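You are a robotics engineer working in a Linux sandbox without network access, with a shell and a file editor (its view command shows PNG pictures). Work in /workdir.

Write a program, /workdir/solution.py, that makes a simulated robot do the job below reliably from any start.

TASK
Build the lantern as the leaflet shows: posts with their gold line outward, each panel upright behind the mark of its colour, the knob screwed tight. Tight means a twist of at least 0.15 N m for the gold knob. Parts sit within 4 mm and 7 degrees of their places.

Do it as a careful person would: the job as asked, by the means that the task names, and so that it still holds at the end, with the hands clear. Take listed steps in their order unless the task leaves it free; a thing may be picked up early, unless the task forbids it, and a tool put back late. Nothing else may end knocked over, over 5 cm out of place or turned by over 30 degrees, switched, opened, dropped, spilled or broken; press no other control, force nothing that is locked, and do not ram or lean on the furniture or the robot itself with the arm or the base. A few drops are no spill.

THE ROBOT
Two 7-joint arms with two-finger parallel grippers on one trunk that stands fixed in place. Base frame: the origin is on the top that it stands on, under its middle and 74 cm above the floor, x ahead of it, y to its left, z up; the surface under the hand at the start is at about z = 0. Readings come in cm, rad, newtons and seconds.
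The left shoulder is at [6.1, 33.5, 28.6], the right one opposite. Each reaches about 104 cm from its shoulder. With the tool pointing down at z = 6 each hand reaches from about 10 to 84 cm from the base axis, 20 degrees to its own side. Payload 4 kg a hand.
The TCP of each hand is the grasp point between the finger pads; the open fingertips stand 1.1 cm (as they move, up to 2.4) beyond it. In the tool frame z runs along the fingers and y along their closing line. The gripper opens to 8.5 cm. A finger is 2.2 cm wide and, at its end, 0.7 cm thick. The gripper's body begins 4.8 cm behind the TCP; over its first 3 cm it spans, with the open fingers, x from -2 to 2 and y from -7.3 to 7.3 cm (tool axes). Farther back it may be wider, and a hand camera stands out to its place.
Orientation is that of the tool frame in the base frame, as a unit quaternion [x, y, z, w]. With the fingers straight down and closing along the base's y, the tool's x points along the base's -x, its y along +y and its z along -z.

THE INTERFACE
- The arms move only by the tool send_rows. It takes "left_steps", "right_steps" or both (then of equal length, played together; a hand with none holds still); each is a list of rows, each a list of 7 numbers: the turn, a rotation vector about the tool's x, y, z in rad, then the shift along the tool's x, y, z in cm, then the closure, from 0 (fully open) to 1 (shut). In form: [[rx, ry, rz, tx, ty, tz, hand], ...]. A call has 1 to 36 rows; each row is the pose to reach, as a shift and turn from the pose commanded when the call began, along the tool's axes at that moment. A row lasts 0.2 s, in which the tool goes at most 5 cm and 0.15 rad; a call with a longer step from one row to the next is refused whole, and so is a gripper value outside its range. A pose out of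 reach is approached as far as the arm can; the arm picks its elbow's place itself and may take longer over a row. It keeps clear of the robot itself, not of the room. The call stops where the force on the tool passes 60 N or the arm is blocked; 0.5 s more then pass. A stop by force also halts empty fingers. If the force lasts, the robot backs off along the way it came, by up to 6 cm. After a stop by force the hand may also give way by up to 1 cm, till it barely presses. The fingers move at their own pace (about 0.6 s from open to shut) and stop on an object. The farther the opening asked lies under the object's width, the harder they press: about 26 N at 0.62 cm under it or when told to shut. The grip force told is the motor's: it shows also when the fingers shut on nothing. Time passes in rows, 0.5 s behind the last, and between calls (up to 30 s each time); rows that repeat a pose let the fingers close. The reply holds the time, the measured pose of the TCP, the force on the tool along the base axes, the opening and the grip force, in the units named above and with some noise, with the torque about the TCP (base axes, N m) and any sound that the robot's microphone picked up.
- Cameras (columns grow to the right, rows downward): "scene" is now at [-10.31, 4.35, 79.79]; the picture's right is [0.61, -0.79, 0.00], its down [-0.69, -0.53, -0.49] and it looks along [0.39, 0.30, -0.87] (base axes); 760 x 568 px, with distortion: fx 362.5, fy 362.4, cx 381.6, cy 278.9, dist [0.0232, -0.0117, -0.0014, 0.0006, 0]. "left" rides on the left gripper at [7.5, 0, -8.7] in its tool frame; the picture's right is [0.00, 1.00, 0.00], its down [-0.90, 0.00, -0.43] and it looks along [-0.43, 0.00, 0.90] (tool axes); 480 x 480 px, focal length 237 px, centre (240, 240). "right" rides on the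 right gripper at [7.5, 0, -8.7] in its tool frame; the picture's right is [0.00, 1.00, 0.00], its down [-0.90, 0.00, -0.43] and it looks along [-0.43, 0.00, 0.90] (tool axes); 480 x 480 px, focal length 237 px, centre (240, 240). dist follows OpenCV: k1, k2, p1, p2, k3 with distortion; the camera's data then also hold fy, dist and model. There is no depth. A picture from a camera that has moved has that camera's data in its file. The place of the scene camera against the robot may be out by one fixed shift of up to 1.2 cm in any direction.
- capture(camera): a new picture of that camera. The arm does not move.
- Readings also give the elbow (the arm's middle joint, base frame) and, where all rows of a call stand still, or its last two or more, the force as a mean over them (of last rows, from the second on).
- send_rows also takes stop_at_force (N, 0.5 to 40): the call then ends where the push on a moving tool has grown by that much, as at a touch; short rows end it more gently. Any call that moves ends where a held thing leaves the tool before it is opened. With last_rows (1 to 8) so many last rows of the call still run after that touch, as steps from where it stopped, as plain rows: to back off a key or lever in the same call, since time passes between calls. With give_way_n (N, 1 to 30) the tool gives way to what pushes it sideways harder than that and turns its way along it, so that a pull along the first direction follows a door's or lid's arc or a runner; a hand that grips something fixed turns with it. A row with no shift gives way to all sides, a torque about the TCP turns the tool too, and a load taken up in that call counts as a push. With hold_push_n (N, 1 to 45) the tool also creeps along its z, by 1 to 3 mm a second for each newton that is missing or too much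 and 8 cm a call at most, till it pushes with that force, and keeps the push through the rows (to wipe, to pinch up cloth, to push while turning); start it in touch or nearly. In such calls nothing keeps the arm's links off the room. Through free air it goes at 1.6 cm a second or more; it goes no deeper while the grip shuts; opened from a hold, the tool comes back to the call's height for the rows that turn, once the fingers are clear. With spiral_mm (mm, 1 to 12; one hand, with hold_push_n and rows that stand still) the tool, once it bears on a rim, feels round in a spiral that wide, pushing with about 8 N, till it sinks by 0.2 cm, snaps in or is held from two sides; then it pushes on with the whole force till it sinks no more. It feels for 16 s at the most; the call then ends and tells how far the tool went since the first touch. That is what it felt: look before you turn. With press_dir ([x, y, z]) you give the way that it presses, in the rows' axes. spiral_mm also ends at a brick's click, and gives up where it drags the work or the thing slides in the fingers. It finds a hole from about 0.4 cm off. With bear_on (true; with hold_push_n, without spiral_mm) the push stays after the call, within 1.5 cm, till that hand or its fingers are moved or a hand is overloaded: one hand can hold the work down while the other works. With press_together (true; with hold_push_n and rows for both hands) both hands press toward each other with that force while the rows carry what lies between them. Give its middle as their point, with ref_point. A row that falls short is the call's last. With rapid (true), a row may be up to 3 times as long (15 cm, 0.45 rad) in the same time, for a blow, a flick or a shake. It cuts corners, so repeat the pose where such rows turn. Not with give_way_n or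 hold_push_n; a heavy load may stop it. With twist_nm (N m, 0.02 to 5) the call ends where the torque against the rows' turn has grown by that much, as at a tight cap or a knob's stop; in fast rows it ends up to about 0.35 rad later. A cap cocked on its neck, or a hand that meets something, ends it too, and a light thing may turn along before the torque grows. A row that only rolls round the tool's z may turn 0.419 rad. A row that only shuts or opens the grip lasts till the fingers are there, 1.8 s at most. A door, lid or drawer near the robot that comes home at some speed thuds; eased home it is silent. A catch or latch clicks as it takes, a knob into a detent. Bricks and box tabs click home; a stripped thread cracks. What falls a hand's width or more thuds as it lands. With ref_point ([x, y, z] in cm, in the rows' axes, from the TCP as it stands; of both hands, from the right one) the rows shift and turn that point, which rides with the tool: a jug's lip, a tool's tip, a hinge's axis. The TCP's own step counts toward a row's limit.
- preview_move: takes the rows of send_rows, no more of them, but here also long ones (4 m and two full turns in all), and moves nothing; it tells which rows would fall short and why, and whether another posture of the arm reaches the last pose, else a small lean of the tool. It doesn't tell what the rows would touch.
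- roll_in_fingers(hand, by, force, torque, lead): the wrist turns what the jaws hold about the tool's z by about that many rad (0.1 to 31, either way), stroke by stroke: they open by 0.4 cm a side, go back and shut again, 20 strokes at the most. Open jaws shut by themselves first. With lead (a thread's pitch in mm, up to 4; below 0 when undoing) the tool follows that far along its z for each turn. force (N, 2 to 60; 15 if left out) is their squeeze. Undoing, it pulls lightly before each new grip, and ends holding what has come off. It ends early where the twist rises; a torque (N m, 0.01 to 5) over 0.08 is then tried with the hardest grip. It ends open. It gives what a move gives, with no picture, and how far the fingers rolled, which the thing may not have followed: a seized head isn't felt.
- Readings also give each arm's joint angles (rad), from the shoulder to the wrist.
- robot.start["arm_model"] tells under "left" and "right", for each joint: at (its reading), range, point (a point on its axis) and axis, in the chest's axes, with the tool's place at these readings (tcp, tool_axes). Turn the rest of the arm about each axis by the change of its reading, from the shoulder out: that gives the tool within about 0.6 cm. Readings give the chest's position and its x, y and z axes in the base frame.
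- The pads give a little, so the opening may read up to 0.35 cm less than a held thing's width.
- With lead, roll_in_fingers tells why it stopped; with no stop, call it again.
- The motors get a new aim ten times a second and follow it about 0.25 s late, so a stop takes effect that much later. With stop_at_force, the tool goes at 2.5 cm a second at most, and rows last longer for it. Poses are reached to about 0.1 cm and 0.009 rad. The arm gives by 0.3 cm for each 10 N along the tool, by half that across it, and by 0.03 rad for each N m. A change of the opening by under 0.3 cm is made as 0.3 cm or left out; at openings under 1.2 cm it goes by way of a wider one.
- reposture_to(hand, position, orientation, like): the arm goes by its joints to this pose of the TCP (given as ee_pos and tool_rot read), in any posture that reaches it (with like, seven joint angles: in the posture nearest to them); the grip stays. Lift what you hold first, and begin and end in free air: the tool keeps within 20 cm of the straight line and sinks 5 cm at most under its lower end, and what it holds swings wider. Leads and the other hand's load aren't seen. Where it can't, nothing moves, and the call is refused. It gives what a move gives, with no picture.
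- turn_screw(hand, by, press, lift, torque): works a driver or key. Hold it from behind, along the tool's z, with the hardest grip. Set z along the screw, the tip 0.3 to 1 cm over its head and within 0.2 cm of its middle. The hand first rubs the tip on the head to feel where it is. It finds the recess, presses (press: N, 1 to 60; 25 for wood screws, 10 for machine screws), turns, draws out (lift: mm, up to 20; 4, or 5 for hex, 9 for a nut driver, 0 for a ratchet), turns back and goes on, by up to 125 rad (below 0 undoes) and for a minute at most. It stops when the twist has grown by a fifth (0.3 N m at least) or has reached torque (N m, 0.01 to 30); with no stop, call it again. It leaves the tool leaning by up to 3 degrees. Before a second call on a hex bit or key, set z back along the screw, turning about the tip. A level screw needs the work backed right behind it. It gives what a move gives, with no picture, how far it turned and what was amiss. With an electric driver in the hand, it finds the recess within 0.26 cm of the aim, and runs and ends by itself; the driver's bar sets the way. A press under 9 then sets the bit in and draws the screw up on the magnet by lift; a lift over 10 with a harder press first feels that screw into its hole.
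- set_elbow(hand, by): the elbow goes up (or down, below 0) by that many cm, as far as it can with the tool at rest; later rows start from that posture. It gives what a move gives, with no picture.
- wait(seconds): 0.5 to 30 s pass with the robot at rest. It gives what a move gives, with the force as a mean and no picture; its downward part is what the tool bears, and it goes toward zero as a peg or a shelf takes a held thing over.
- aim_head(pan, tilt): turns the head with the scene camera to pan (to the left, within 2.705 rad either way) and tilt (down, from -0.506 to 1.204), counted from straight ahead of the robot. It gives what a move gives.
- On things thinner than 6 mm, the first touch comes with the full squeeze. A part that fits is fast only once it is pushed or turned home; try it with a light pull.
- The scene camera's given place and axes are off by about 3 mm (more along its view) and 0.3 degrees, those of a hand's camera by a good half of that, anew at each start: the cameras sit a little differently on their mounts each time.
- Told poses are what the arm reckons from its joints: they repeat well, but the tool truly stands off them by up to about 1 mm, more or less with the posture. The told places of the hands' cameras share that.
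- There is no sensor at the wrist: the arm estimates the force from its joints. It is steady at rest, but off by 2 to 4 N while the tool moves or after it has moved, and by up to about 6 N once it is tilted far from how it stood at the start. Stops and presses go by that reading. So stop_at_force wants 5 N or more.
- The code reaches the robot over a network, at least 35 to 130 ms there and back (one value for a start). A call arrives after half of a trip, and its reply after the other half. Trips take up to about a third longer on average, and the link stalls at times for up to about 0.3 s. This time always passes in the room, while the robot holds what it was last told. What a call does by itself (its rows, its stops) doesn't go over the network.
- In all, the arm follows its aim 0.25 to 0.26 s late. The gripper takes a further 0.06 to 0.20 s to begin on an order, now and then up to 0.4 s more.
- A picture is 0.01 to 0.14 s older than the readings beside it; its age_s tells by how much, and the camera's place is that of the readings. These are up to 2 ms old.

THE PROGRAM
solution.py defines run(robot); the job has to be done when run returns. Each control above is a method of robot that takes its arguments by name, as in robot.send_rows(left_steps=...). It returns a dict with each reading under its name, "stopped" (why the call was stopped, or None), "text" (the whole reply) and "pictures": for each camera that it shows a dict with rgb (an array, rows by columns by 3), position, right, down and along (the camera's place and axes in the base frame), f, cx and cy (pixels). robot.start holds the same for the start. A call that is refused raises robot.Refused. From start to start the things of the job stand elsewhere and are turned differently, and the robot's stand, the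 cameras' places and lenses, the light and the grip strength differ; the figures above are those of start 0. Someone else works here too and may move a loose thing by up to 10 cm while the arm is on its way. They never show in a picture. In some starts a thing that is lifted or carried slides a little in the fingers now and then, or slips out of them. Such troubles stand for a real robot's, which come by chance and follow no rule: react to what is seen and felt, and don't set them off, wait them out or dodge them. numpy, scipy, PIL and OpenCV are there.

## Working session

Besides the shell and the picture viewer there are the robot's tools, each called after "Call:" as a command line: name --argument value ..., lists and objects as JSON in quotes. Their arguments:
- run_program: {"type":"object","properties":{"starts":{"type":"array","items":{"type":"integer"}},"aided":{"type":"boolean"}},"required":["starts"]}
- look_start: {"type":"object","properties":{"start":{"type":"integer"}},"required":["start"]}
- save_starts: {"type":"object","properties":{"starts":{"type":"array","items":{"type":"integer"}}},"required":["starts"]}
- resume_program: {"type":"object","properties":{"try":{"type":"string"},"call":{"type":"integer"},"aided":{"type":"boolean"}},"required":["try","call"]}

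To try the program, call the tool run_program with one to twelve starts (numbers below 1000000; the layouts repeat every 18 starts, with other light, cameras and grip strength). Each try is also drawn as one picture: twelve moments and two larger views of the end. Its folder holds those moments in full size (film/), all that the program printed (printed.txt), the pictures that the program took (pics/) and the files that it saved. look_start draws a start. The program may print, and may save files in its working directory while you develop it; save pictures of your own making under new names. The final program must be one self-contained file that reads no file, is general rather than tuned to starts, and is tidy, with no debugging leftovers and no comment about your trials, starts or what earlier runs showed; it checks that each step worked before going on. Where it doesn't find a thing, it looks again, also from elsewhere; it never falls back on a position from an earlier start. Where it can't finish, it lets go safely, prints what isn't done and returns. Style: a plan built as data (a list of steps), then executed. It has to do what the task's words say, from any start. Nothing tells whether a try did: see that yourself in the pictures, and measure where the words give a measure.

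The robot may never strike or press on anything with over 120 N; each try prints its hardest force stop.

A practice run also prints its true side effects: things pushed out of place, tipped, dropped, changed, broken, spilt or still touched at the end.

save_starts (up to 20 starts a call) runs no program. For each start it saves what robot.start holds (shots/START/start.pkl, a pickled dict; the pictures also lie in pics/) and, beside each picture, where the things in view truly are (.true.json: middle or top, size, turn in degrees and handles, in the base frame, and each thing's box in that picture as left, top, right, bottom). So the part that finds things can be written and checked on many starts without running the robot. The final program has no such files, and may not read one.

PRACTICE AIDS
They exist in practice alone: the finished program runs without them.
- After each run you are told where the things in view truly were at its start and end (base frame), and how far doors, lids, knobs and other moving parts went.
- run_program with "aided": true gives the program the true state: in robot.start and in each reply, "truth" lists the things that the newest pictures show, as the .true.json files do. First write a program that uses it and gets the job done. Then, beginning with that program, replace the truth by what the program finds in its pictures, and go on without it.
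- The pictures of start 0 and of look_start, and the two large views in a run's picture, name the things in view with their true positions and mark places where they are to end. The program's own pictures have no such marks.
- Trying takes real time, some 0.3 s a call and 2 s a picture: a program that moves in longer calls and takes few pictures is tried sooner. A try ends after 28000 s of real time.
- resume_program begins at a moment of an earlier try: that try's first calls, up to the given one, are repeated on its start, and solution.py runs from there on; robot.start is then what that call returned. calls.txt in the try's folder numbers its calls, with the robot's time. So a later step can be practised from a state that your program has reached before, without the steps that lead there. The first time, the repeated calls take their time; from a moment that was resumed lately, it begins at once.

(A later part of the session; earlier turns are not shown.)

```bash
cd /workdir; cat src/c_arm.py src/d_vision.py
```

```text
# ---------------------------------------------------------------- the arm

class Chain:
    """Forward and inverse kinematics of one arm."""

    def __init__(self, start, side):
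        model = start["arm_model"][side]
        axes, origin = np.array(start["chest axes"], float).T, np.array(start["chest position"], float)
        self.at = np.array(model["at"])
        self.low, self.high = np.array(model["range"]).T
        self.points = np.array(model["point"]) @ axes.T + origin
        self.axes = np.array(model["axis"]) @ axes.T
        self.axes /= norm(self.axes, axis=1)[:, None]
        self.tcp = axes @ model["tcp"] + origin
        self.tool = Rotation.from_matrix(axes @ np.array(model["tool_axes"]).T).as_matrix()
        self.base = self.points[0, :2]
        self.shoulder = np.r_[self.base, self.points[1, 2]]
        upright, points, _ = self.forward(np.zeros(7))
        self.links = np.diff([*points[1::2, 2], upright[2, 3]])

    def forward(self, angles):
        """The tool's pose, and a point on each joint's axis and its direction."""
        turn, offset = np.eye(3), np.zeros(3)
        points, axes = np.empty((7, 3)), np.empty((7, 3))
        for i in range(7):
            points[i], axes[i] = turn @ self.points[i] + offset, turn @ self.axes[i]
            turn = turn @ cv2.Rodrigues(self.axes[i] * (angles[i] - self.at[i]))[0]
            offset = points[i] - turn @ self.points[i]
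        pose = shift(*(turn @ self.tcp + offset))
        pose[:3, :3] = turn @ self.tool
        return pose, points, axes

    def postures(self, pose, swivel):
        """Joint angles for a pose with the third joint at swivel, the links' small side offsets left out."""
        wrist = pose[:3, 3] - self.links[2] * pose[:3, 2] - self.shoulder
        upper, lower = self.links[:2]
        bend = np.arccos(np.clip((wrist @ wrist - upper ** 2 - lower ** 2) / (2 * upper * lower), -1, 1))
        ahead, aside = lower * np.sin(bend) * np.cos(swivel), lower * np.sin(bend) * np.sin(swivel)
        out = wrist[0] ** 2 + wrist[1] ** 2 - aside ** 2
        if out < 25 or not 0.3 < bend < self.high[3]:
            return []
        swing = np.arctan2(aside, out ** 0.5) - np.arctan2(wrist[1], wrist[0])
        pitch = np.arctan2(out ** 0.5, wrist[2]) - np.arctan2(ahead, upper + lower * np.cos(bend))
        rest = (spin(Z, -swing) @ spin(Y, pitch) @ spin(Z, swivel) @ spin(Y, bend)).T[:3, :3] @ pose[:3, :3]
        both = [np.array([swing, pitch, swivel, bend, np.arctan2(flip * rest[1, 2], flip * rest[0, 2]),
                          flip * np.arccos(np.clip(rest[2, 2], -1, 1)), np.arctan2(-flip * rest[2, 1], flip * rest[2, 0])])
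                for flip in (1, -1)]
        return [angles for angles in both if (abs(angles) < self.high - 0.09).all() and abs(swing) < 2.4]

    def reach(self, pose, near):
        """The posture for a pose that follows on from a near one, or None."""
        return next((angles for angles in self.postures(pose, near[2]) if abs(angles - near).max() < 1.3), None)

    def exact(self, pose, angles):
        """Corrects a posture for the links' side offsets."""
        for _ in range(3):
            now, points, axes = self.forward(angles)
            error = np.r_[(pose - now)[:3, 3] / 30, unscrew(pose @ inv(now))[3:]]
            jacobian = np.c_[np.cross(axes, now[:3, 3] - points) / 30, axes].T
            angles = angles + jacobian.T @ np.linalg.solve(jacobian @ jacobian.T + 1e-3 * np.eye(6), error)
        return angles


class Arm:
    """Moves one arm and keeps track of what it was last told and what it read."""

    def __init__(self, robot, side):
        self.robot, self.side = robot, side
        self.chain = Chain(robot.start, side)
        self.reply = robot.start
        self.aim = self.pose
        self.closure = 1 - self.opening / OPEN

    def reading(self, name):
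        return np.array(self.reply[f"{self.side}_{name}"], float)

    @property
    def pose(self):
        pose = shift(*self.reading("ee_pos"))
        pose[:3, :3] = Rotation.from_quat(self.reading("tool_rot")).as_matrix()
        return pose

    @property
    def angles(self):
        return self.reading("joint angles")

    @property
    def width(self):
        return float(self.reading("gripper_width"))

    @property
    def opening(self):
        """The width to the nearest mm, for the hand's shape."""
        return round(min(self.width, OPEN), 1)

    def call(self, control, aim, **arguments):
        """Runs one control; tells whether it was stopped."""
        try:
            self.reply = getattr(self.robot, control)(**arguments)
        except self.robot.Refused as refusal:
            raise NoWay(f"the robot refused a move ({refusal})")
        stopped = self.reply["stopped"]
        self.aim = self.pose if stopped or aim is None else aim
        if stopped and "left the tool" in stopped:
            raise Slipped("the part slipped out of the fingers")
        return bool(stopped)

    def rows(self, poses, **options):
        rows = [[*map(float, np.roll(unscrew(inv(self.aim) @ pose), 3)), self.closure] for pose in poses]
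        return self.call("send_rows", None if "hold_push_n" in options else poses[-1], **{f"{self.side}_steps": rows}, **options)

    def line(self, goal, step=2.5, **options):
        """Goes straight to a pose and rests there; tells whether it was stopped on the way."""
        start, way = self.aim, unscrew(inv(self.aim) @ goal)
        count = int(max(1, np.ceil(norm(way[:3]) / step), np.ceil(norm(way[3:]) / 0.12)))
        poses = [start @ screw(way * k / count) for k in range(1, count + 1)] + [goal]
        return any(self.rows(poses[i:i + 36], **options) for i in range(0, len(poses), 36))

    def go(self, goal, step=2.5, **options):
        """A straight move that has to arrive."""
        if self.line(goal, step, **options):
            raise Trouble("the hand met something on its way")
        self.arrived(goal)

    def arrived(self, goal):
        miss = unscrew(inv(goal) @ self.pose)
        if norm(miss[:3]) > 0.4 or norm(miss[3:]) > 0.04:
            self.aim = self.pose
            raise Trouble("the arm fell short of its aim")

    def grip(self, width):
        self.closure = float(1 - width / OPEN)
        self.rows([self.aim] * 4)

    def swing(self, angles, pose=None):
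        """Goes by the joints to a posture."""
        pose = self.chain.forward(angles)[0] if pose is None else pose
        if self.call("reposture_to", pose, hand=self.side, position=pose[:3, 3].tolist(),
                     orientation=Rotation.from_matrix(pose[:3, :3]).as_quat().tolist(), like=angles.tolist()):
            raise Trouble("the arm met something on its way")
        self.arrived(pose)
# ---------------------------------------------------------------- pictures

COLOURS = ["table", "any", "red", "brown", "tan", "white", "gold", "mark"]


def ramp(value, low, high):
    return np.clip((value - low) / (high - low), 0, 1)


def colour_maps(rgb, free):
    """How much each pixel speaks for (+) or against (-) each colour, judged against the blue table."""
    logs = np.log(rgb + 4)
    blue = free & (logs[..., 2] - logs[..., 0] > 0.2) & (logs[..., 2] - logs[..., 1] > 0.07) & (rgb[..., 2] > 45)
    if blue.sum() > 3000:
        logs = logs - np.median(logs[blue], axis=0) + np.log([104, 128, 154])
    warm, cool, light = logs[..., 0] - logs[..., 1], logs[..., 2] - logs[..., 1], logs[..., 1] - np.log(128)
    table = ramp(cool - warm, 0.14, 0.26) * ramp(cool, 0.03, 0.1)
    red = ramp(warm, 0.4, 0.65) * ramp(light + warm, -0.55, -0.3)
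    brown = ramp(warm, -0.02, 0.08) * ramp(light + warm, 0.2, -0.1) * ramp(cool, -0.4, -0.25) * (1 - red)
    yellow = ramp(warm, 0.0, 0.08) * ramp(warm, 0.65, 0.45)
    tan = yellow * ramp(cool, -0.1, -0.2) * ramp(cool, -0.85, -0.65) * ramp(light, -0.9, -0.5)
    gold = yellow * ramp(cool, -0.35, -0.6)
    white = ramp(abs(warm), 0.18, 0.1) * ramp(abs(cool + 0.05), 0.25, 0.15) * ramp(light, -0.1, 0.15)
    against = [1 - table, red, brown, tan, white, gold, np.maximum(red, ramp(light, 0.1, 0.3) * (1 - table))]
    return np.stack([1.3 * table - 0.3] + [colour - table for colour in against], -1).astype(np.float32)


@lru_cache(None)
def hand_mask(width, eye, focal, size):
    """Which pixels of the hand camera the hand itself leaves free."""
    eye = np.reshape(eye, (4, 4))
    u, v = np.meshgrid(*[(np.arange(0, size, 4) + 2 - size / 2) / focal] * 2)
    far = moved(eye, 40 * np.c_[u.ravel(), v.ravel(), np.ones(u.size)])
    hidden = Solid(hand(width).pieces[:-3]).hides(far, eye[:3, 3], slack=-0.15).reshape(u.shape)
    return cv2.resize(hidden.astype(np.float32), (size, size)) == 0


class Picture:
    """A picture of the hand camera; mount is the shared correction to the camera's told pose."""

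    def __init__(self, data, tool, width, mount):
        self.told = shift(*data["position"])
        self.told[:3, :3] = Rotation.from_matrix(np.array([data["right"], data["down"], data["along"]]).T).as_matrix()
        self.mount, self.focal = mount, data["f"]
        self.centre = np.array([data["cx"], data["cy"]]) - 0.5
        self.size = len(data["rgb"])
        self.rgb = cv2.GaussianBlur(np.asarray(data["rgb"], np.float32), (0, 0), 0.7)
        self.eye = inv(tool) @ self.told
        self.free = hand_mask(width, tuple(self.eye.round(2).ravel()), self.focal, self.size)
        self.maps = colour_maps(self.rgb, self.free)

    def imagined(self, tool):
        """The same camera with the tool elsewhere, to tell what would be in view."""
        other = copy(self)
        other.told = tool @ self.eye
        return other

    @property
    def pose(self):
        return self.told @ screw(self.mount)

    def pixels(self, points):
        local = moved(inv(self.pose), points)
        return local[..., :2] / np.maximum(local[..., 2:], 0.01) * self.focal + self.centre

    def cells(self, points, free):
        """The nearest row and column for each point, and whether the picture shows that place."""
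        u, v = np.moveaxis(np.clip(self.pixels(points) + 0.5, 0, self.size - 1).astype(int), -1, 0)
        return v, u, (np.minimum(u, v) > 2) & (np.maximum(u, v) < self.size - 3) & free[v, u]

    def sample(self, pixels):
        flat = pixels.reshape(len(pixels), -1, 2).astype(np.float32)
        return cv2.remap(self.rgb, flat, None, cv2.INTER_LINEAR, borderMode=cv2.BORDER_REPLICATE).reshape(*pixels.shape[:-1], 3)

    def shows(self, points, things):
        """Which points are in view and hidden by none of the things."""
        shown = self.cells(points, self.free)[2]
        for thing in things:
            back, solid = inv(thing.pose), thing.shape.solid
            local, eye = moved(back, points), moved(back, self.pose[:3, 3])
            rays = local - eye
            near = shown & (norm(np.cross(rays, solid.middle - eye), axis=1) < solid.radius * norm(rays, axis=1))
            if near.any():
                shown[near] = ~solid.hides(local[near], eye)
        return shown

    def without(self, things, margin=0):
        """The free pixels that show none of the things."""
        free = self.free.astype(np.uint8)
        for thing in things:
            for piece in thing.shape.solid.pieces:
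                points = moved(thing.pose, piece.corners)
                points = points[moved(inv(self.pose), points)[:, 2] > 1]
                if len(points) > 2:
                    cv2.fillConvexPoly(free, cv2.convexHull(self.pixels(points).round().astype(np.int32)), 0)
        return cv2.erode(free, np.ones((2 * margin + 1,) * 2)) > 0


# ---------------------------------------------------------------- finding things by colour

def probes_of(thing, rest, members):
    """Points to look at on a thing in a resting pose, and on the table round it, with their colours."""
    parts = [(rest @ inv(thing.pose) @ member.pose, member.shape) for member in members]
    points = np.concatenate([moved(pose, shape.probes) for pose, shape in parts])
    normals = np.concatenate([shape.normals @ pose[:3, :3].T for pose, shape in parts])
    colours = np.array([COLOURS.index(colour) for _, shape in parts for colour in shape.colours])
    outline = moved(rest, thing.shape.solid.corners)[:, :2]
    outline = outline[ConvexHull(outline).vertices]
    for a, b in zip(outline, np.roll(outline, -1, 0)):
        out = np.r_[b[1] - a[1], a[0] - b[0], 0] / norm(b - a)
        rim = np.c_[np.linspace(a, b, int(norm(b - a)) + 3)[1:-1], np.zeros(int(norm(b - a)) + 1)] + 0.7 * out
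        points, normals = np.r_[points, rim], np.r_[normals, [out + 0.3 * Z] * len(rim)]
        colours = np.r_[colours, [0] * len(rim)]
    keep = np.flatnonzero(normals[:, 2] > -0.5)
    keep = np.random.default_rng(0).permutation(keep)
    rank = np.array([(colours[keep[:i]] == colours[k]).sum() for i, k in enumerate(keep)])
    keep = keep[np.argsort(rank, kind="stable")][:min(200, (rank < 80).sum())]
    return points[keep], normals[keep], colours[keep]


def colour_score(places, probes, pictures, masks):
    """How well the colours agree, from -1 to 1, for each (x, y, yaw)."""
    points, normals, colours = probes
    cos, sin = np.cos(places[:, 2:]), np.sin(places[:, 2:])

    def turned(v):
        return np.stack([cos * v[:, 0] - sin * v[:, 1], sin * v[:, 0] + cos * v[:, 1], 0 * cos + v[:, 2]], -1)

    points, normals = turned(points) + places[:, None] * (1, 1, 0), turned(normals)
    total, count = 0, 0
    for picture, mask in zip(pictures, masks):
        v, u, seen = picture.cells(points, mask)
        seen &= np.einsum("ijk,ijk->ij", normals, picture.pose[:3, 3] - points) > 0
        total, count = total + picture.maps[v, u, colours] * seen, count + seen
    kinds = np.unique(colours)[:, None] == colours
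    return ((total @ kinds.T) / (count @ kinds.T + 0.15 * kinds.sum(1))).mean(1)


def agreement(thing, pictures, known):
    """How well the colours agree with a thing where it is believed to be."""
    probes = probes_of(thing, shift(*-thing.place[:2]) @ thing.pose, [thing])
    return colour_score(np.array([[*thing.place[:2], 0]]), probes, pictures, [p.without(known) for p in pictures])[0]


def leaders(places, scores, each, count):
    """The best places, but only a few from each part of the table."""
    places = places[np.argsort(-scores)][:20 * count]
    cells = np.unique(places[:, :2] // 5, axis=0, return_inverse=True)[1].ravel()
    order = np.argsort(cells, kind="stable")
    rank = np.arange(len(order)) - np.searchsorted(cells[order], cells[order])
    return places[np.sort(order[rank < each])][:count]


def search(thing, pictures, known, middle, radius):
    """Likely places for a thing within a radius by its colours: (score, pose) pairs, the best first."""
    masks = [picture.without(known) for picture in pictures]
    taken = cKDTree(np.concatenate([[(1e3, 1e3)]] + [moved(t.pose, t.shape.skin)[:, :2] for t in known]))
    pitch = np.clip(thing.shape.solid.radius / 6, 0.7, 2.5)
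    axis = np.arange(-radius, radius + pitch, pitch)
    grid = np.array([xy for xy in product(axis, axis) if np.hypot(*xy) <= radius]) + middle[:2]
    spots = [picture.cells(np.c_[grid, np.full(len(grid), 1.0)], mask) for picture, mask in zip(pictures, masks)]
    filled = sum(picture.maps[v, u, 1] * seen for picture, (v, u, seen) in zip(pictures, spots)) > 0
    grid = grid[filled & (taken.query(grid)[0] > 1.0)]
    rng, found = np.random.default_rng(0), []
    for rest in thing.shape.rests if len(grid) else ():
        probes = probes_of(thing, rest, thing.group)
        repeat = thing.shape.repeat if tilt(rest) < 0.1 else 2 * np.pi
        yaws = np.arange(0, repeat + 1e-6, 0.2 if pitch > 1 else 0.5)
        places = np.array([(*xy, yaw) for xy in grid for yaw in yaws
                           if thing.kind != "leaflet" or xy @ (np.cos(yaw), np.sin(yaw)) < 0])
        for count, each, keep in ((15, 40, 4000), (60, 8, 400), (None, 2, 24)):
            few = [array[:count] for array in probes]
            scores = np.concatenate([colour_score(chunk, few, pictures, masks)
                                     for chunk in np.array_split(places, len(places) // 10000 + 1)])
            places = leaders(places, scores, each, keep)
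        for spread in (0.6, 0.5, 0.4, 0.25, 0.15, 0.1):
            trials = places + rng.normal(size=(16, *places.shape)) * spread * (pitch, pitch, 0.25 * (repeat > 0))
            trials[0] = places
            scores = colour_score(trials.reshape(-1, 3), probes, pictures, masks).reshape(16, -1)
            places = trials[scores.argmax(0), np.arange(len(places))]
        found += [(score, shift(*place[:2]) @ spin(Z, place[2]) @ rest) for score, place in zip(scores.max(0), places)]
    return sorted(found, key=lambda pair: -pair[0])


# ---------------------------------------------------------------- fitting things by their edges

def visible_edges(picture, things, around):
    """Points on the outlines and creases that a picture should show, and the edges' directions there."""
    edges = np.concatenate([thing.shape.edges @ thing.pose[:3, :3].T + np.outer([1, 0, 0, 0], thing.place)
                            for thing in things])
    point, along, first, second = edges.transpose(1, 0, 2)
    sight = picture.pose[:3, 3] - point
    sight /= norm(sight, axis=1)[:, None]
    facing = np.sort([(first * sight).sum(1), (second * sight).sum(1)], axis=0)
    keep = (facing[1] > 0) & ((facing[0] < 0) | (facing[0] > 0.15) & ((first * second).sum(1) < 0.6))
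    keep &= abs((along * sight).sum(1)) < 0.97
    keep[keep] = picture.shows(point[keep], around)
    return point[keep], along[keep]


def find_edges(picture, things, around, reach):
    """Looks across each visible edge for the step in colour: points, pixel normals, pixels, found."""
    point, along = visible_edges(picture, things, around)
    if not len(point):
        return point, np.zeros((0, 2)), np.zeros((0, 2)), np.zeros(0, bool)
    pixel = picture.pixels(point)
    tangent = picture.pixels(point + 0.01 * along) - pixel
    tangent /= norm(tangent, axis=1)[:, None]
    normal = tangent[:, ::-1] * (-1, 1)
    across = np.arange(-reach - 2, reach + 2.1, 0.25)
    spots = pixel[:, None, None] + normal[:, None, None] * across[:, None, None] + tangent[:, None, None] * [[-1], [0], [1]]
    profile = picture.sample(spots).mean(2)
    slope, across = norm(profile[:, 4:] - profile[:, :-4], axis=-1), across[2:-2]
    peaks = (slope >= np.roll(slope, 1, 1)) & (slope >= np.roll(slope, -1, 1)) & (abs(across) <= reach)
    best = (np.sqrt(slope) * peaks * np.exp(-(across / reach) ** 2)).argmax(1)
    height = (slope * peaks)[np.arange(len(best)), best]
    weight = np.clip(slope - 0.7 * height[:, None], 0, None) * (abs(across - across[best, None]) < 1.3) + 1e-9
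    offset = (weight * across).sum(1) / weight.sum(1)
    return point, normal, pixel + normal * offset[:, None], height > 3


def fit(thing, pictures, around, play, frame=None, mount_play=(0,) * 6, reaches=(5, 3, 2, 1.5, 1.5), members=None):
    """Moves a thing until its edges lie on those in the pictures; gives the share that do.

    play is how far it is likely to be off along and about the axes of frame, by default its own pose.
    With mount_play the camera's mount is corrected along with it.
    """
    frame, play = thing.pose if frame is None else frame, np.r_[play, mount_play]
    axes, start, change, share = frame[:3, :3], inv(frame) @ thing.pose, np.zeros(12), 0.0
    for reach in reaches if pictures else ():
        rows, misses, expected = [], [], 0
        pivot = frame[:3, 3] + axes @ (change * play)[:3]
        for picture in pictures:
            point, normal, pixel, found = find_edges(picture, members or thing.group, around, reach)
            expected += len(point)
            point, normal, pixel, eye = point[found], normal[found], pixel[found], picture.pose
            local = moved(inv(eye), point)
            slope = np.c_[normal, -(normal * local[:, :2]).sum(1) / local[:, 2]] * picture.focal / local[:, 2:]
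            push = slope @ eye[:3, :3].T
            rows.append(np.c_[push @ axes, np.cross(point - pivot, push) @ axes, -slope, -np.cross(local, slope)])
            misses.append(((pixel - picture.pixels(point)) * normal).sum(1))
        rows, misses = np.concatenate(rows) * play, np.concatenate(misses)
        if len(misses) < 8:
            return 0.0
        step = np.zeros(12)
        for scale in np.geomspace(reach, max(0.35, reach / 5), 6):
            weight = 1 / (1 + ((misses - rows @ step) / scale) ** 2) ** 2
            step = np.linalg.solve((rows.T * weight) @ rows + np.eye(12), (rows.T * weight) @ misses - change)
        share = (abs(misses - rows @ step) < 0.8).sum() / expected
        change += step
        thing.move_to(frame @ screw((change * play)[:6]) @ start)
        pictures[0].mount += (step * play)[6:]
    return share


def best_fit(thing, starts, *arguments, **options):
    """Fits a thing from several poses and leaves it at the best result; gives its share."""
    results = []
    for start in starts:
        thing.move_to(start)
        results.append((fit(thing, *arguments, **options), thing.pose))
    share, pose = max(results, key=lambda result: result[0])
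    thing.move_to(pose)
    return share
```

```bash
cd /workdir; cat src/e_plan.py src/f_room.py
```

```text
# ---------------------------------------------------------------- planning grips and paths

Handling = namedtuple("Handling", "width opening rise yaws leans spots rolls", defaults=[(0,)])
Grasp = namedtuple("Grasp", "pose cost")
Move = namedtuple("Move", "cost part goal handling grasp pick_angles place_angles")

# Per kind: its width in the fingers, their opening beforehand, how high it is lifted straight up, the ways
# the fingers may close and lean in degrees, and spots (sideways, lowest finger corner, fingertip overhang).
LEANS = (0, 10, -10, 18, -18, 25, -25, 32, -32, 40, -40)
HANDLING = {
    "lamp": Handling(3.85, 5.8, 5.0, range(0, 360, 20), (0, 20, -20, 36, 40, -56, -62), ((0, 0.35, 1.0),)),
    "post": Handling(1.55, 3.0, 15.5, (90, 270), LEANS, ((-0.16, 9.7, 1.0), (-0.16, 10.4, 1.0))),
    "panel": Handling(0.4, 2.0, 12.5, (0, 180), LEANS, ((0, 8.5, 1.0), (0.6, 8.8, 1.0), (-0.6, 8.8, 1.0))),
    "crown": Handling(3.45, 5.5, 4.0, range(0, 360, 60), (0, 12, -12, 24, -24, -36, -46, -55, -62), ((0, 1.05, 0.8),)),
    "roof": Handling(2.9, 5.0, 4.0, range(0, 360, 30), (0, 12, -12, -24, -36), ((0, 3.42, 0.7),)),
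    "knob": Handling(2.75, 4.6, 5.0, range(0, 360, 30), (0,), ((0, 0.4, 0.45),)),
}
# Grips that serve only to stand a part somewhere else.
REGRIPS = {
    "foot": [Handling(0.6, 3.0, 1.5, range(0, 360, 30), (0, -15, 15, -30, 30), ((0, 15.5, 1.0),))],
    "lamp": [Handling(3.85, 5.2, 3.0, range(0, 360, 15), (*LEANS, -48, -56, -62), ((0, 1.3, 1.0),)),
             Handling(3.1, 4.1, 3.0, range(0, 360, 5), range(-16, -32, -2), ((0, 3.1, 0.5),), (0, 8, -8, 16, -16))],
    "crown": [HANDLING["crown"]],
    "roof": [HANDLING["roof"]],
    "knob": [Handling(2.75, 4.6, 4.0, range(0, 360, 30), (20, -20, 45, -45), ((0, 0.22, 0.45),))],
}
BACK_OFF = 7.0
NEEDED = np.array([0.12] * 2 + [0.3] * 6 + [0.4, 0.6, 0.6, 0.6, 0.8, 0.8])


@lru_cache(None)
def grasps(handling):
    """The tool's poses on a part, in the part's own frame."""
    found = []
    for yaw, lean, roll, spot in product(handling.yaws, handling.leans, handling.rolls, handling.spots):
        side, floor, overhang = spot
        height = floor + overhang * np.cos(lean * DEG) + 1.1 * abs(np.sin(lean * DEG))
        pose = shift(side, 0, height) @ pointing_down(yaw * DEG, lean * DEG) @ spin(X, roll * DEG)
        found.append(Grasp(pose @ shift(z=overhang - fingertip(handling.width)),
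                           (lean / 25) ** 2 + abs(roll) / 5 + 0.5 * (spot != handling.spots[0])))
    return found


def tube(a, b, radius):
    """Points on an upright or slanting column from a to b."""
    ring = [radius * np.array([np.cos(angle), np.sin(angle), 0]) for angle in np.arange(12) * np.pi / 6]
    return (np.linspace(a, b, int(norm(np.subtract(b, a)) / 2) + 2)[:, None] + ring).reshape(-1, 3)


class Space:
    """The room that the things and the robot's own parts leave for the arm."""

    def __init__(self, chain, fixed, things):
        self.chain = chain
        self.points = np.concatenate([fixed] + [moved(thing.pose, thing.shape.skin) for thing in things])
        self.tall = self.points[self.points[:, 2] > 10][::3]

    def gaps(self, pose, solid, extra=np.zeros((0, 3))):
        """The room round each piece of a solid, up to 4 cm."""
        near = self.points[norm(self.points - moved(pose, solid.middle), axis=1) < solid.radius + 4]
        local = moved(inv(pose), np.r_[near, extra])
        local = local[((local > solid.low - 4) & (local < solid.high + 4)).all(1)]
        above_table = np.minimum.reduceat(moved(pose, solid.corners)[:, 2], solid.first_corners)
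        return np.minimum(solid.distances(local).min(0, initial=4), above_table)

    def room(self, angles, width, load=None):
        """The least room round the hand, and round the forearm and the load."""
        pose, joints, _ = self.chain.forward(angles)
        upper_arm = tube(joints[1], joints[3], 5.5)
        forearm = np.linspace(joints[3], joints[5], 7)[1:]
        tall = self.tall[norm(self.tall - forearm[3], axis=1) < 25]
        rest = min(norm(tall[:, None] - forearm, axis=2).min(initial=10), forearm[:, 2].min()) - 5
        if load:
            rest = min(rest, self.gaps(pose @ load.pose, load.part.shape.solid, upper_arm).min())
        return self.gaps(pose, hand(width), upper_arm).min(), rest

    def strain(self, angles):
        """How awkward a posture is: near the joints' ends, twisted, or with a straight wrist."""
        spare = np.minimum(angles - self.chain.low, self.chain.high - angles)
        return (3 * (ramp(spare, 0.45, 0.1) ** 2).sum() + 3 * ramp(abs(angles[5]), 0.45, 0.1)
                + abs(angles[2]) + ramp(abs(angles[4]), 1.2, 2.5))

    def follow(self, stops):
        """Cost and best posture at the first of some (pose, opening) stops, for going on to all the others."""
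        options = []
        for swivel in (0, 0.4, -0.4, 0.8, -0.8, 1.2, -1.2):
            for first in self.chain.postures(stops[0][0], swivel):
                postures = [self.chain.reach(pose, first) for pose, _ in stops]
                if all(angles is not None for angles in postures):
                    options.append((max(map(self.strain, postures)) + abs(np.array(postures) - first).max(), postures))
            if options and min(cost for cost, _ in options) < abs(swivel) + 0.6:
                break
        crowding = 0
        for pose, width in stops if options else ():
            ratio = self.gaps(pose, hand(width)) / NEEDED
            if ratio.min() < 1:
                return np.inf, None
            crowding = max(crowding, 2 * (ramp(ratio, 3, 1) ** 2).sum())
        for cost, postures in sorted(options, key=lambda option: option[0]):
            rooms = [self.room(self.chain.exact(stops[i][0], postures[i]), stops[i][1]) for i in (0, -1)]
            if (np.array(rooms) > (0.05, 1)).all():
                return cost + crowding, postures[0]
        return np.inf, None

    def access(self, pose, handling, rise):
        """Cost and posture for coming to a pose with open fingers and for lifting the part from there."""
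        if pose[2, 2] > -0.3:
            return np.inf, None
        return self.follow([(pose @ shift(z=-back), handling.opening) for back in (0, 2.5, BACK_OFF)]
                           + [(shift(z=up) @ pose, handling.width) for up in (0, rise / 3, rise)])

    def route(self, start, goal, width, load):
        """Postures that lead clear of everything from one posture to another, by a short and low way."""
        def room(angles):
            return min(self.room(angles, width, load))

        def exits(angles, swings):
            pose = self.chain.forward(angles)[0]
            out = pose[:2, 3] - self.chain.base
            ways = [shift(*(out * (radius / norm(out) - 1)), up)
                    for up, radius in product((0, 4, 10, 18, 28), (norm(out), norm(out) / 2 + 22, 40, 29))]
            found = [q for q in (self.chain.reach(way @ pose, angles) for way in ways[1:]) if q is not None]
            return [q for q in (q + np.eye(7)[0] * swing for q, swing in product(found, swings)) if room(q) > 1.5]

        ends = [(self.chain.forward(angles)[0][:3, 3], room(angles)) for angles in (start, goal)]

        @lru_cache(None)
        def clear(a, b, margin):
            count = int(abs(np.subtract(a, b)) @ (60, 60, 30, 45, 25, 30, 10) / 4) + 2
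            for angles in np.random.default_rng(0).permutation(np.linspace(a, b, count)):
                place = self.chain.forward(angles)[0][:3, 3]
                if room(angles) < min(margin, *(min(0.7 * gap, gap - 0.1) + 0.1 * norm(place - end) for end, gap in ends)):
                    return False
            return True

        for swings, margin in (((), 3), ((0,), 3), ((0, 0.25, -0.25), 1.8)):
            nodes = np.array([start, goal, *exits(start, swings), *exits(goal, swings)])
            lengths = norm(nodes[:, None, :4] - nodes[:, :4], axis=2) + 0.15
            while (before := dijkstra(lengths, indices=0, return_predecessors=True)[1])[1] >= 0:
                path = [1]
                while path[0]:
                    path.insert(0, before[path[0]])
                blocked = next(((i, j) for i, j in zip(path, path[1:]) if not clear(tuple(nodes[i]), tuple(nodes[j]), margin)), None)
                if not blocked:
                    return list(nodes[path[1:]])
                lengths[blocked] = 0
        raise NoWay("there is no clear way for the arm")


def choose_moves(parts, places, handling, drop, space_without, variety):
    """A move for each part such that all get one of the places, the easiest first.

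    Each place is a list of equally good poses; the part comes down to it from drop above.
    A variety above 0 shuffles the liking for the grips, so that a new try differs from the last.
    """
    spaces, goals, known = [space_without(part) for part in parts], np.array(places), {}

    def access(index, pose, rise):
        key = index, rise, (pose.round(2) + 0.0).tobytes()
        if key not in known:
            known[key] = spaces[index].access(pose, handling, rise)
        return known[key]

    options = [grasp for grasp in grasps(handling)
               if len(parts) > 1 or access(0, parts[0].pose @ grasp.pose, handling.rise)[1] is not None]
    likings = np.array([grasp.cost for grasp in options]) + variety * np.random.default_rng(variety).random(len(options))
    base = likings + np.array([norm(goals[..., :2, 3] - part.place[:2], axis=-1) / 15 for part in parts])[..., None]
    picks, puts = np.zeros((len(parts), len(options))), np.zeros((*goals.shape[:2], len(options)))
    moves, settled = [], not options
    while not settled:
        total = (picks[:, None, None] + puts + base).reshape(len(parts), len(places), -1)
        moves, settled = [], True
        for i, j in zip(*linear_sum_assignment(np.minimum(total.min(2), 1e3))):
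            if np.isinf(total[i, j].min()):
                continue
            variant, k = divmod(total[i, j].argmin(), len(options))
            picks[i, k], pick = access(i, parts[i].pose @ options[k].pose, handling.rise)
            if pick is not None:
                puts[j, variant, k], place = access(0, goals[j, variant] @ options[k].pose, drop)
            cost = picks[i, k] + puts[j, variant, k] + base[i, j, variant, k]
            if cost < total[i, j].min() + 0.5:
                moves.append(Move(cost, parts[i], goals[j, variant], handling, options[k].pose, pick, place))
            else:
                settled = False
    return sorted(moves, key=lambda move: move.cost)
# ---------------------------------------------------------------- moving about and looking

KINDS = ["leaflet", "roof", "foot", "crown", "post rack", "carton", "panel rack", "lamp", "knob"]
BYSTANDERS = ["leaflet", "carton"]
CONTENTS = {"post rack": ("post", POST_SLOTS), "panel rack": ("panel", PANEL_SLOTS)}

# Views from high up: bearing from the arm's base in degrees, distance, lean in degrees.
FIRST_VIEWS = [(100, 30, 0), (65, 30, 0), (55, 36, 30), (25, 36, 30), (20, 30, 0), (-25, 30, 0), (-70, 24, 0)]
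FURTHER_VIEWS = [(bearing, distance, 20) for distance in (66, 50) for bearing in (55, 40, 25, 70, 10, 90, -15)]
ON_TABLE = (0.5, 0.5, 0, 0, 0, 0.05)


class Observer:
    """Knows where the things are, and takes the hand and its camera round among them."""

    def __init__(self, robot):
        self.robot = robot
        self.arm, self.idle = Arm(robot, "left"), Arm(robot, "right")
        self.chain = self.arm.chain
        self.mount = np.zeros(6)
        self.things, self.lost, self.overview, self.marks = [], [], [], []
        self.load = None

    def all(self, kind):
        return [thing for thing in self.things if thing.kind == kind]

    def the(self, kind):
        return self.all(kind)[0]

    def standing(self, but=()):
        """The things that are not in the hand."""
        return [thing for thing in self.things if thing not in but and not (self.load and thing in self.load.part.group)]

    def space(self, without=None):
        """The room left by the things, the wall behind the leaflet, the camera mast and the other arm."""
        pose, joints, _ = self.idle.chain.forward(self.idle.angles)
        fixed = [tube(self.chain.shoulder * (1, 1, 0), self.chain.shoulder + 4 * Z, 5.2),
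                 tube((0, 0, 13), (-16, 0, 75), 4.5), box((-11, 9), 8, (0, 15)).skin(2),
                 tube(pose[:3, 3], joints[5], 10)]
        for leaflet in self.all("leaflet"):
            fixed.append(moved(leaflet.pose, np.array(list(product([-12], range(-60, 61, 3), range(0, 70, 3))))))
        return Space(self.chain, np.concatenate(fixed), self.standing(without.group if without else ()))

    def travel(self, pose, angles=None):
        """Takes the hand to a pose in free air, round everything known."""
        space = self.space()
        angles = space.follow([(pose, self.arm.opening)])[1] if angles is None else angles
        if angles is None:
            raise NoWay("a place is out of the arm's reach")
        at = self.arm.angles
        route = space.route(at, self.chain.exact(pose, angles), self.arm.opening, self.load)
        for stop in route:
            for between in np.linspace(at, stop, int(abs(stop - at)[:6].max()) + 2)[1:-1]:
                self.arm.swing(between)
            self.arm.swing(stop, pose if stop is route[-1] else None)
            at = stop

    def picture(self, of_load=False):
        """A picture from here; a held part is masked out unless it is what is looked at."""
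        picture = Picture(self.robot.capture(camera="left")["pictures"]["left"], self.arm.pose, self.arm.opening, self.mount)
        if self.load:
            self.load.part.move_to(self.arm.pose @ self.load.pose)
            if not of_load:
                picture.free = picture.without([self.load.part], margin=4)
        return picture

    def view(self, poses):
        """A picture from the first of some poses that the arm can get to, as a list of one or none."""
        for pose in poses:
            with suppress(NoWay):
                self.travel(pose)
                return [self.picture()]
        return []

    def high_view(self, bearing, distance, lean):
        place = shift(*self.chain.base, 42 if distance < 45 else 34) @ spin(Z, bearing * DEG) @ shift(distance)
        return self.view([place @ pointing_down(0, lean * DEG) @ spin(Z, 0.5)])

    def side_view(self, place, side, height, offset=0):
        """A picture of a place from above, with the camera toward one side of it."""
        out = place[:2] - self.chain.base
        ahead = np.r_[out / norm(out), 0]
        return self.view(shift(*(place[:2] + out * (np.clip(norm(out), *span) / norm(out) - 1)), height + up)
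                         @ spin(np.cross(ahead, Z), lean * DEG) @ spin(Z, side + turn) @ shift(offset) @ pointing_down(np.pi, 0)
                         for span, lean in (((24, 64), 0), ((32, 72), 20), ((40, 55), 0))
                         for up in (0, 6) for turn in (0, 0.45, -0.45))

    def close_views(self, things, count=2):
        """Pictures from the best places near the hand for seeing some things."""
        space, start, near, here = self.space(), self.arm.aim, self.arm.angles, self.picture()
        least = min(1.5, 0.8 * min(space.room(near, self.arm.opening, self.load)))

        def worth(way):
            seen = visible_edges(here.imagined(shift(*way) @ start), things, self.standing())[0]
            return len(seen) * np.exp(-norm(way) / 15)

        def free(way):
            for part in (0.25, 0.5, 0.75, 1):
                pose = shift(*way * part) @ start
                angles = self.chain.reach(pose, near)
                if angles is None or min(space.room(self.chain.exact(pose, angles), self.arm.opening, self.load)) < least:
                    return False
            return True

        ways = []
        for way in sorted(np.array(list(product((0, 6, -6, 15, -15), (0, 6, -6, 15, -15), (0, 5)))), key=worth, reverse=True):
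            if len(ways) < count and all(norm(way - other) > 5.5 for other in ways) and (not way.any() or free(way)):
                ways.append(way)
        pictures = [here]
        for way in filter(np.any, ways):
            self.arm.go(shift(*way) @ start)
            pictures.append(self.picture())
            self.arm.go(start)
        return pictures

    def find(self, thing, pictures, middle, radius):
        """Searches for a thing round a place, by its colours and then its edges; tells whether it was found."""
        others, tried = self.standing(thing.group), []
        for score, pose in search(thing, pictures, others, middle, radius):
            if score > 0.45 and len(tried) < 4 and all(norm((pose - other)[:3]) > 1.5 for _, other in tried):
                thing.move_to(pose)
                share = fit(thing, pictures, others + thing.group, (1, 1, 0, 0, 0, 0.1), members=[thing],
                            reaches=(10, 8, 6, 4, 2) if thing.kind in BYSTANDERS else (5, 3, 2, 1.5))
                tried.append((score + share, thing.pose))
        merit, pose = max(tried, key=lambda pair: pair[0], default=(0, thing.pose))
        thing.move_to(pose)
        return merit > (0.7 if thing.kind in BYSTANDERS else 1.1)

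    def locate(self, thing, pictures):
        """Fits a thing that stands on the table to pictures, searching round about if it isn't where it was."""
        firm = [member for member in thing.group if member.kind != "panel" and (member is thing or thing.kind == "foot")]
        before = thing.pose
        share = fit(thing, pictures, self.standing(), ON_TABLE, members=firm)
        if share > 0.45 and agreement(thing, pictures, self.standing([thing])) > 0.2:
            return
        thing.move_to(before)
        if not self.find(thing, pictures, thing.place, 13):
            raise Trouble(f"the {thing.kind} is not where it was")
        fit(thing, pictures, self.standing(), ON_TABLE, members=firm)

    def colour_at(self, points, pictures, around):
        """The logarithms of red, green and blue at those points that the pictures show."""
        shown = [(picture, points[picture.shows(points, around)]) for picture in pictures]
        colours = [picture.sample(picture.pixels(some[:, None]))[:, 0] for picture, some in shown if len(some)]
        if not colours:
            raise Trouble("a colour can't be seen")
        return np.log(np.concatenate(colours) + 4)

    def red_or_cream(self, patches, pictures):
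        """Sorts six patches of points into three red and three cream ones."""
        reds = np.array([np.median(self.colour_at(patch, pictures, self.standing()) @ (1, -1, 0)) for patch in patches])
        if np.diff(np.sort(reds)).argmax() != 2:
            raise Trouble("red and cream can't be told apart")
        return ["red" if red > np.median(reds) else "cream" for red in reds]

    def look_again(self):
        """Checks from high up that each thing is still where it was, and looks for the lost parts."""
        self.arm.grip(OPEN)
        self.overview = [picture for view in FIRST_VIEWS for picture in self.high_view(*view)]
        for thing in self.standing():
            if not thing.holder and thing.kind not in BYSTANDERS:
                with suppress(Trouble):
                    self.locate(thing, self.overview)
        while self.lost:
            self.find_lost(*self.lost[-1])
            self.things += self.lost.pop()[0].group

    def find_lost(self, part, likely):
        """Looks for a part in the likely (pose, holder) places, then round where it was last seen, then everywhere."""
        last = part.place
        pictures = [picture for side in (0.5, 2.6, 4.7) for picture in self.side_view(last, side, 30)]
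        for pose, holder in likely:
            part.move_to(pose)
            share = fit(part, pictures, self.things + [part], (0.1, 0.1, 0.1, 0.01, 0.01, 0.02), reaches=(2, 1.5))
            if share > 0.6 and agreement(part, pictures, self.things) > 0.1:
                part.move_to(pose)
                return part.put_on(holder)
        if not (self.find(part, pictures, last, 18) or self.find(part, pictures + self.overview, last, 60)):
            raise Trouble(f"the {part.kind} is lost")

    # ---- steps

    def park_idle_arm(self):
        """Draws the right hand up and back, out of the left arm's way."""
        pose = shift(z=36 - self.idle.aim[2, 3]) @ self.idle.aim
        self.idle.go(pose)
        out = pose[:2, 3] - self.idle.chain.base
        self.idle.go(shift(*(out * (20 / norm(out) - 1))) @ pose)

    def survey(self):
        """Finds every thing, going to further views while one is missing."""
        self.arm.go(shift(z=max(0, 38 - self.arm.aim[2, 3])) @ self.arm.aim)
        self.arm.grip(OPEN)
        self.things = []
        self.overview = [picture for view in FIRST_VIEWS for picture in self.high_view(*view)]
        for view in [*FURTHER_VIEWS, None]:
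            for kind in KINDS:
                if not self.all(kind):
                    thing = Thing(kind, np.eye(4))
                    content, slots = CONTENTS.get(kind, (None, []))
                    for slot in slots:
                        Thing(content, slot, thing)
                    if self.find(thing, self.overview, self.chain.base + (35, 10), 68):
                        self.things += thing.group
            missing = [kind for kind in KINDS if kind not in BYSTANDERS and not self.all(kind)]
            if not missing:
                return
            self.overview += self.high_view(*view) if view else []
        raise Trouble("not found: " + ", ".join(missing))

    def read_foot(self):
        """Corrects the camera's mount from views all round the foot, and reads the marks' colours."""
        foot = self.the("foot")
        out = foot.place[:2] - self.chain.base
        pictures = [picture for side, height in ((2.4, 27), (0.8, 27), (-0.8, 27), (-2.4, 27), (-2.4, 36), (0.8, 36))
                    for picture in self.side_view(foot.place, np.arctan2(out[1], out[0]) + side, height)]
        if len(pictures) < 3:
            raise Trouble("the foot can't be seen from enough sides")
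        self.locate(foot, pictures)
        fit(foot, pictures, self.things, ON_TABLE, (0.2, 0.2, 0.2, 0.004, 0.004, 0.004))
        mark = np.array([(7.24, y, FOOT_TOP) for y in (-1, 0, 1)])
        self.marks = self.red_or_cream([moved(foot.pose @ side, mark) for side in SIDES], pictures)

    def both_sides(self, rack, across):
        """Measures a rack in pictures from two opposite sides."""
        pictures = [picture for side in (across, across + np.pi)
                    for picture in self.side_view(rack.place, heading(rack.pose) + side, 24, offset=4)]
        self.locate(rack, pictures)
        return pictures

    def read_posts(self):
        """Finds the side of each post that bears the gold line."""
        rack = self.the("post rack")
        pictures = self.both_sides(rack, 0)
        for post in rack.load:
            post.move_to(max(turns(post.pose, 2), key=lambda pose: self.facing(post, pose, pictures)))

    def facing(self, post, pose, pictures):
        """How well a post in this pose agrees with the pictures, by its gold line and by its grooves."""
        strips = moved(pose, np.array([[(0.6, y, z) for y in np.linspace(-0.3, 0.3, 9)] for z in np.arange(4, 11, 0.5)]))
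        gold = []
        for picture in pictures:
            shown = picture.shows(strips[:, 4], self.standing([post]))
            if moved(inv(pose), picture.pose[:3, 3])[0] > 2 and shown.any():
                gold += list((picture.sample(picture.pixels(strips[shown])) @ (0, 1, -1)).max(1) / 100)
        post.move_to(pose)
        return np.median(gold or [0.25]) + fit(post, pictures, self.things, (0.1, 0.1, 0, 0, 0, 0.02), reaches=(2, 1.5))

    def read_panels(self):
        """Tells the red panels from the cream ones."""
        rack = self.the("panel rack")
        pictures = self.both_sides(rack, np.pi / 2)
        faces = np.array(list(product((-2.2, -1.8, 1.8, 2.2), (-0.3, 0.3), range(3, 10))))
        colours = self.red_or_cream([moved(panel.pose, faces) for panel in rack.load], pictures + self.overview)
        for panel, colour in zip(rack.load, colours):
            panel.colour = colour
```

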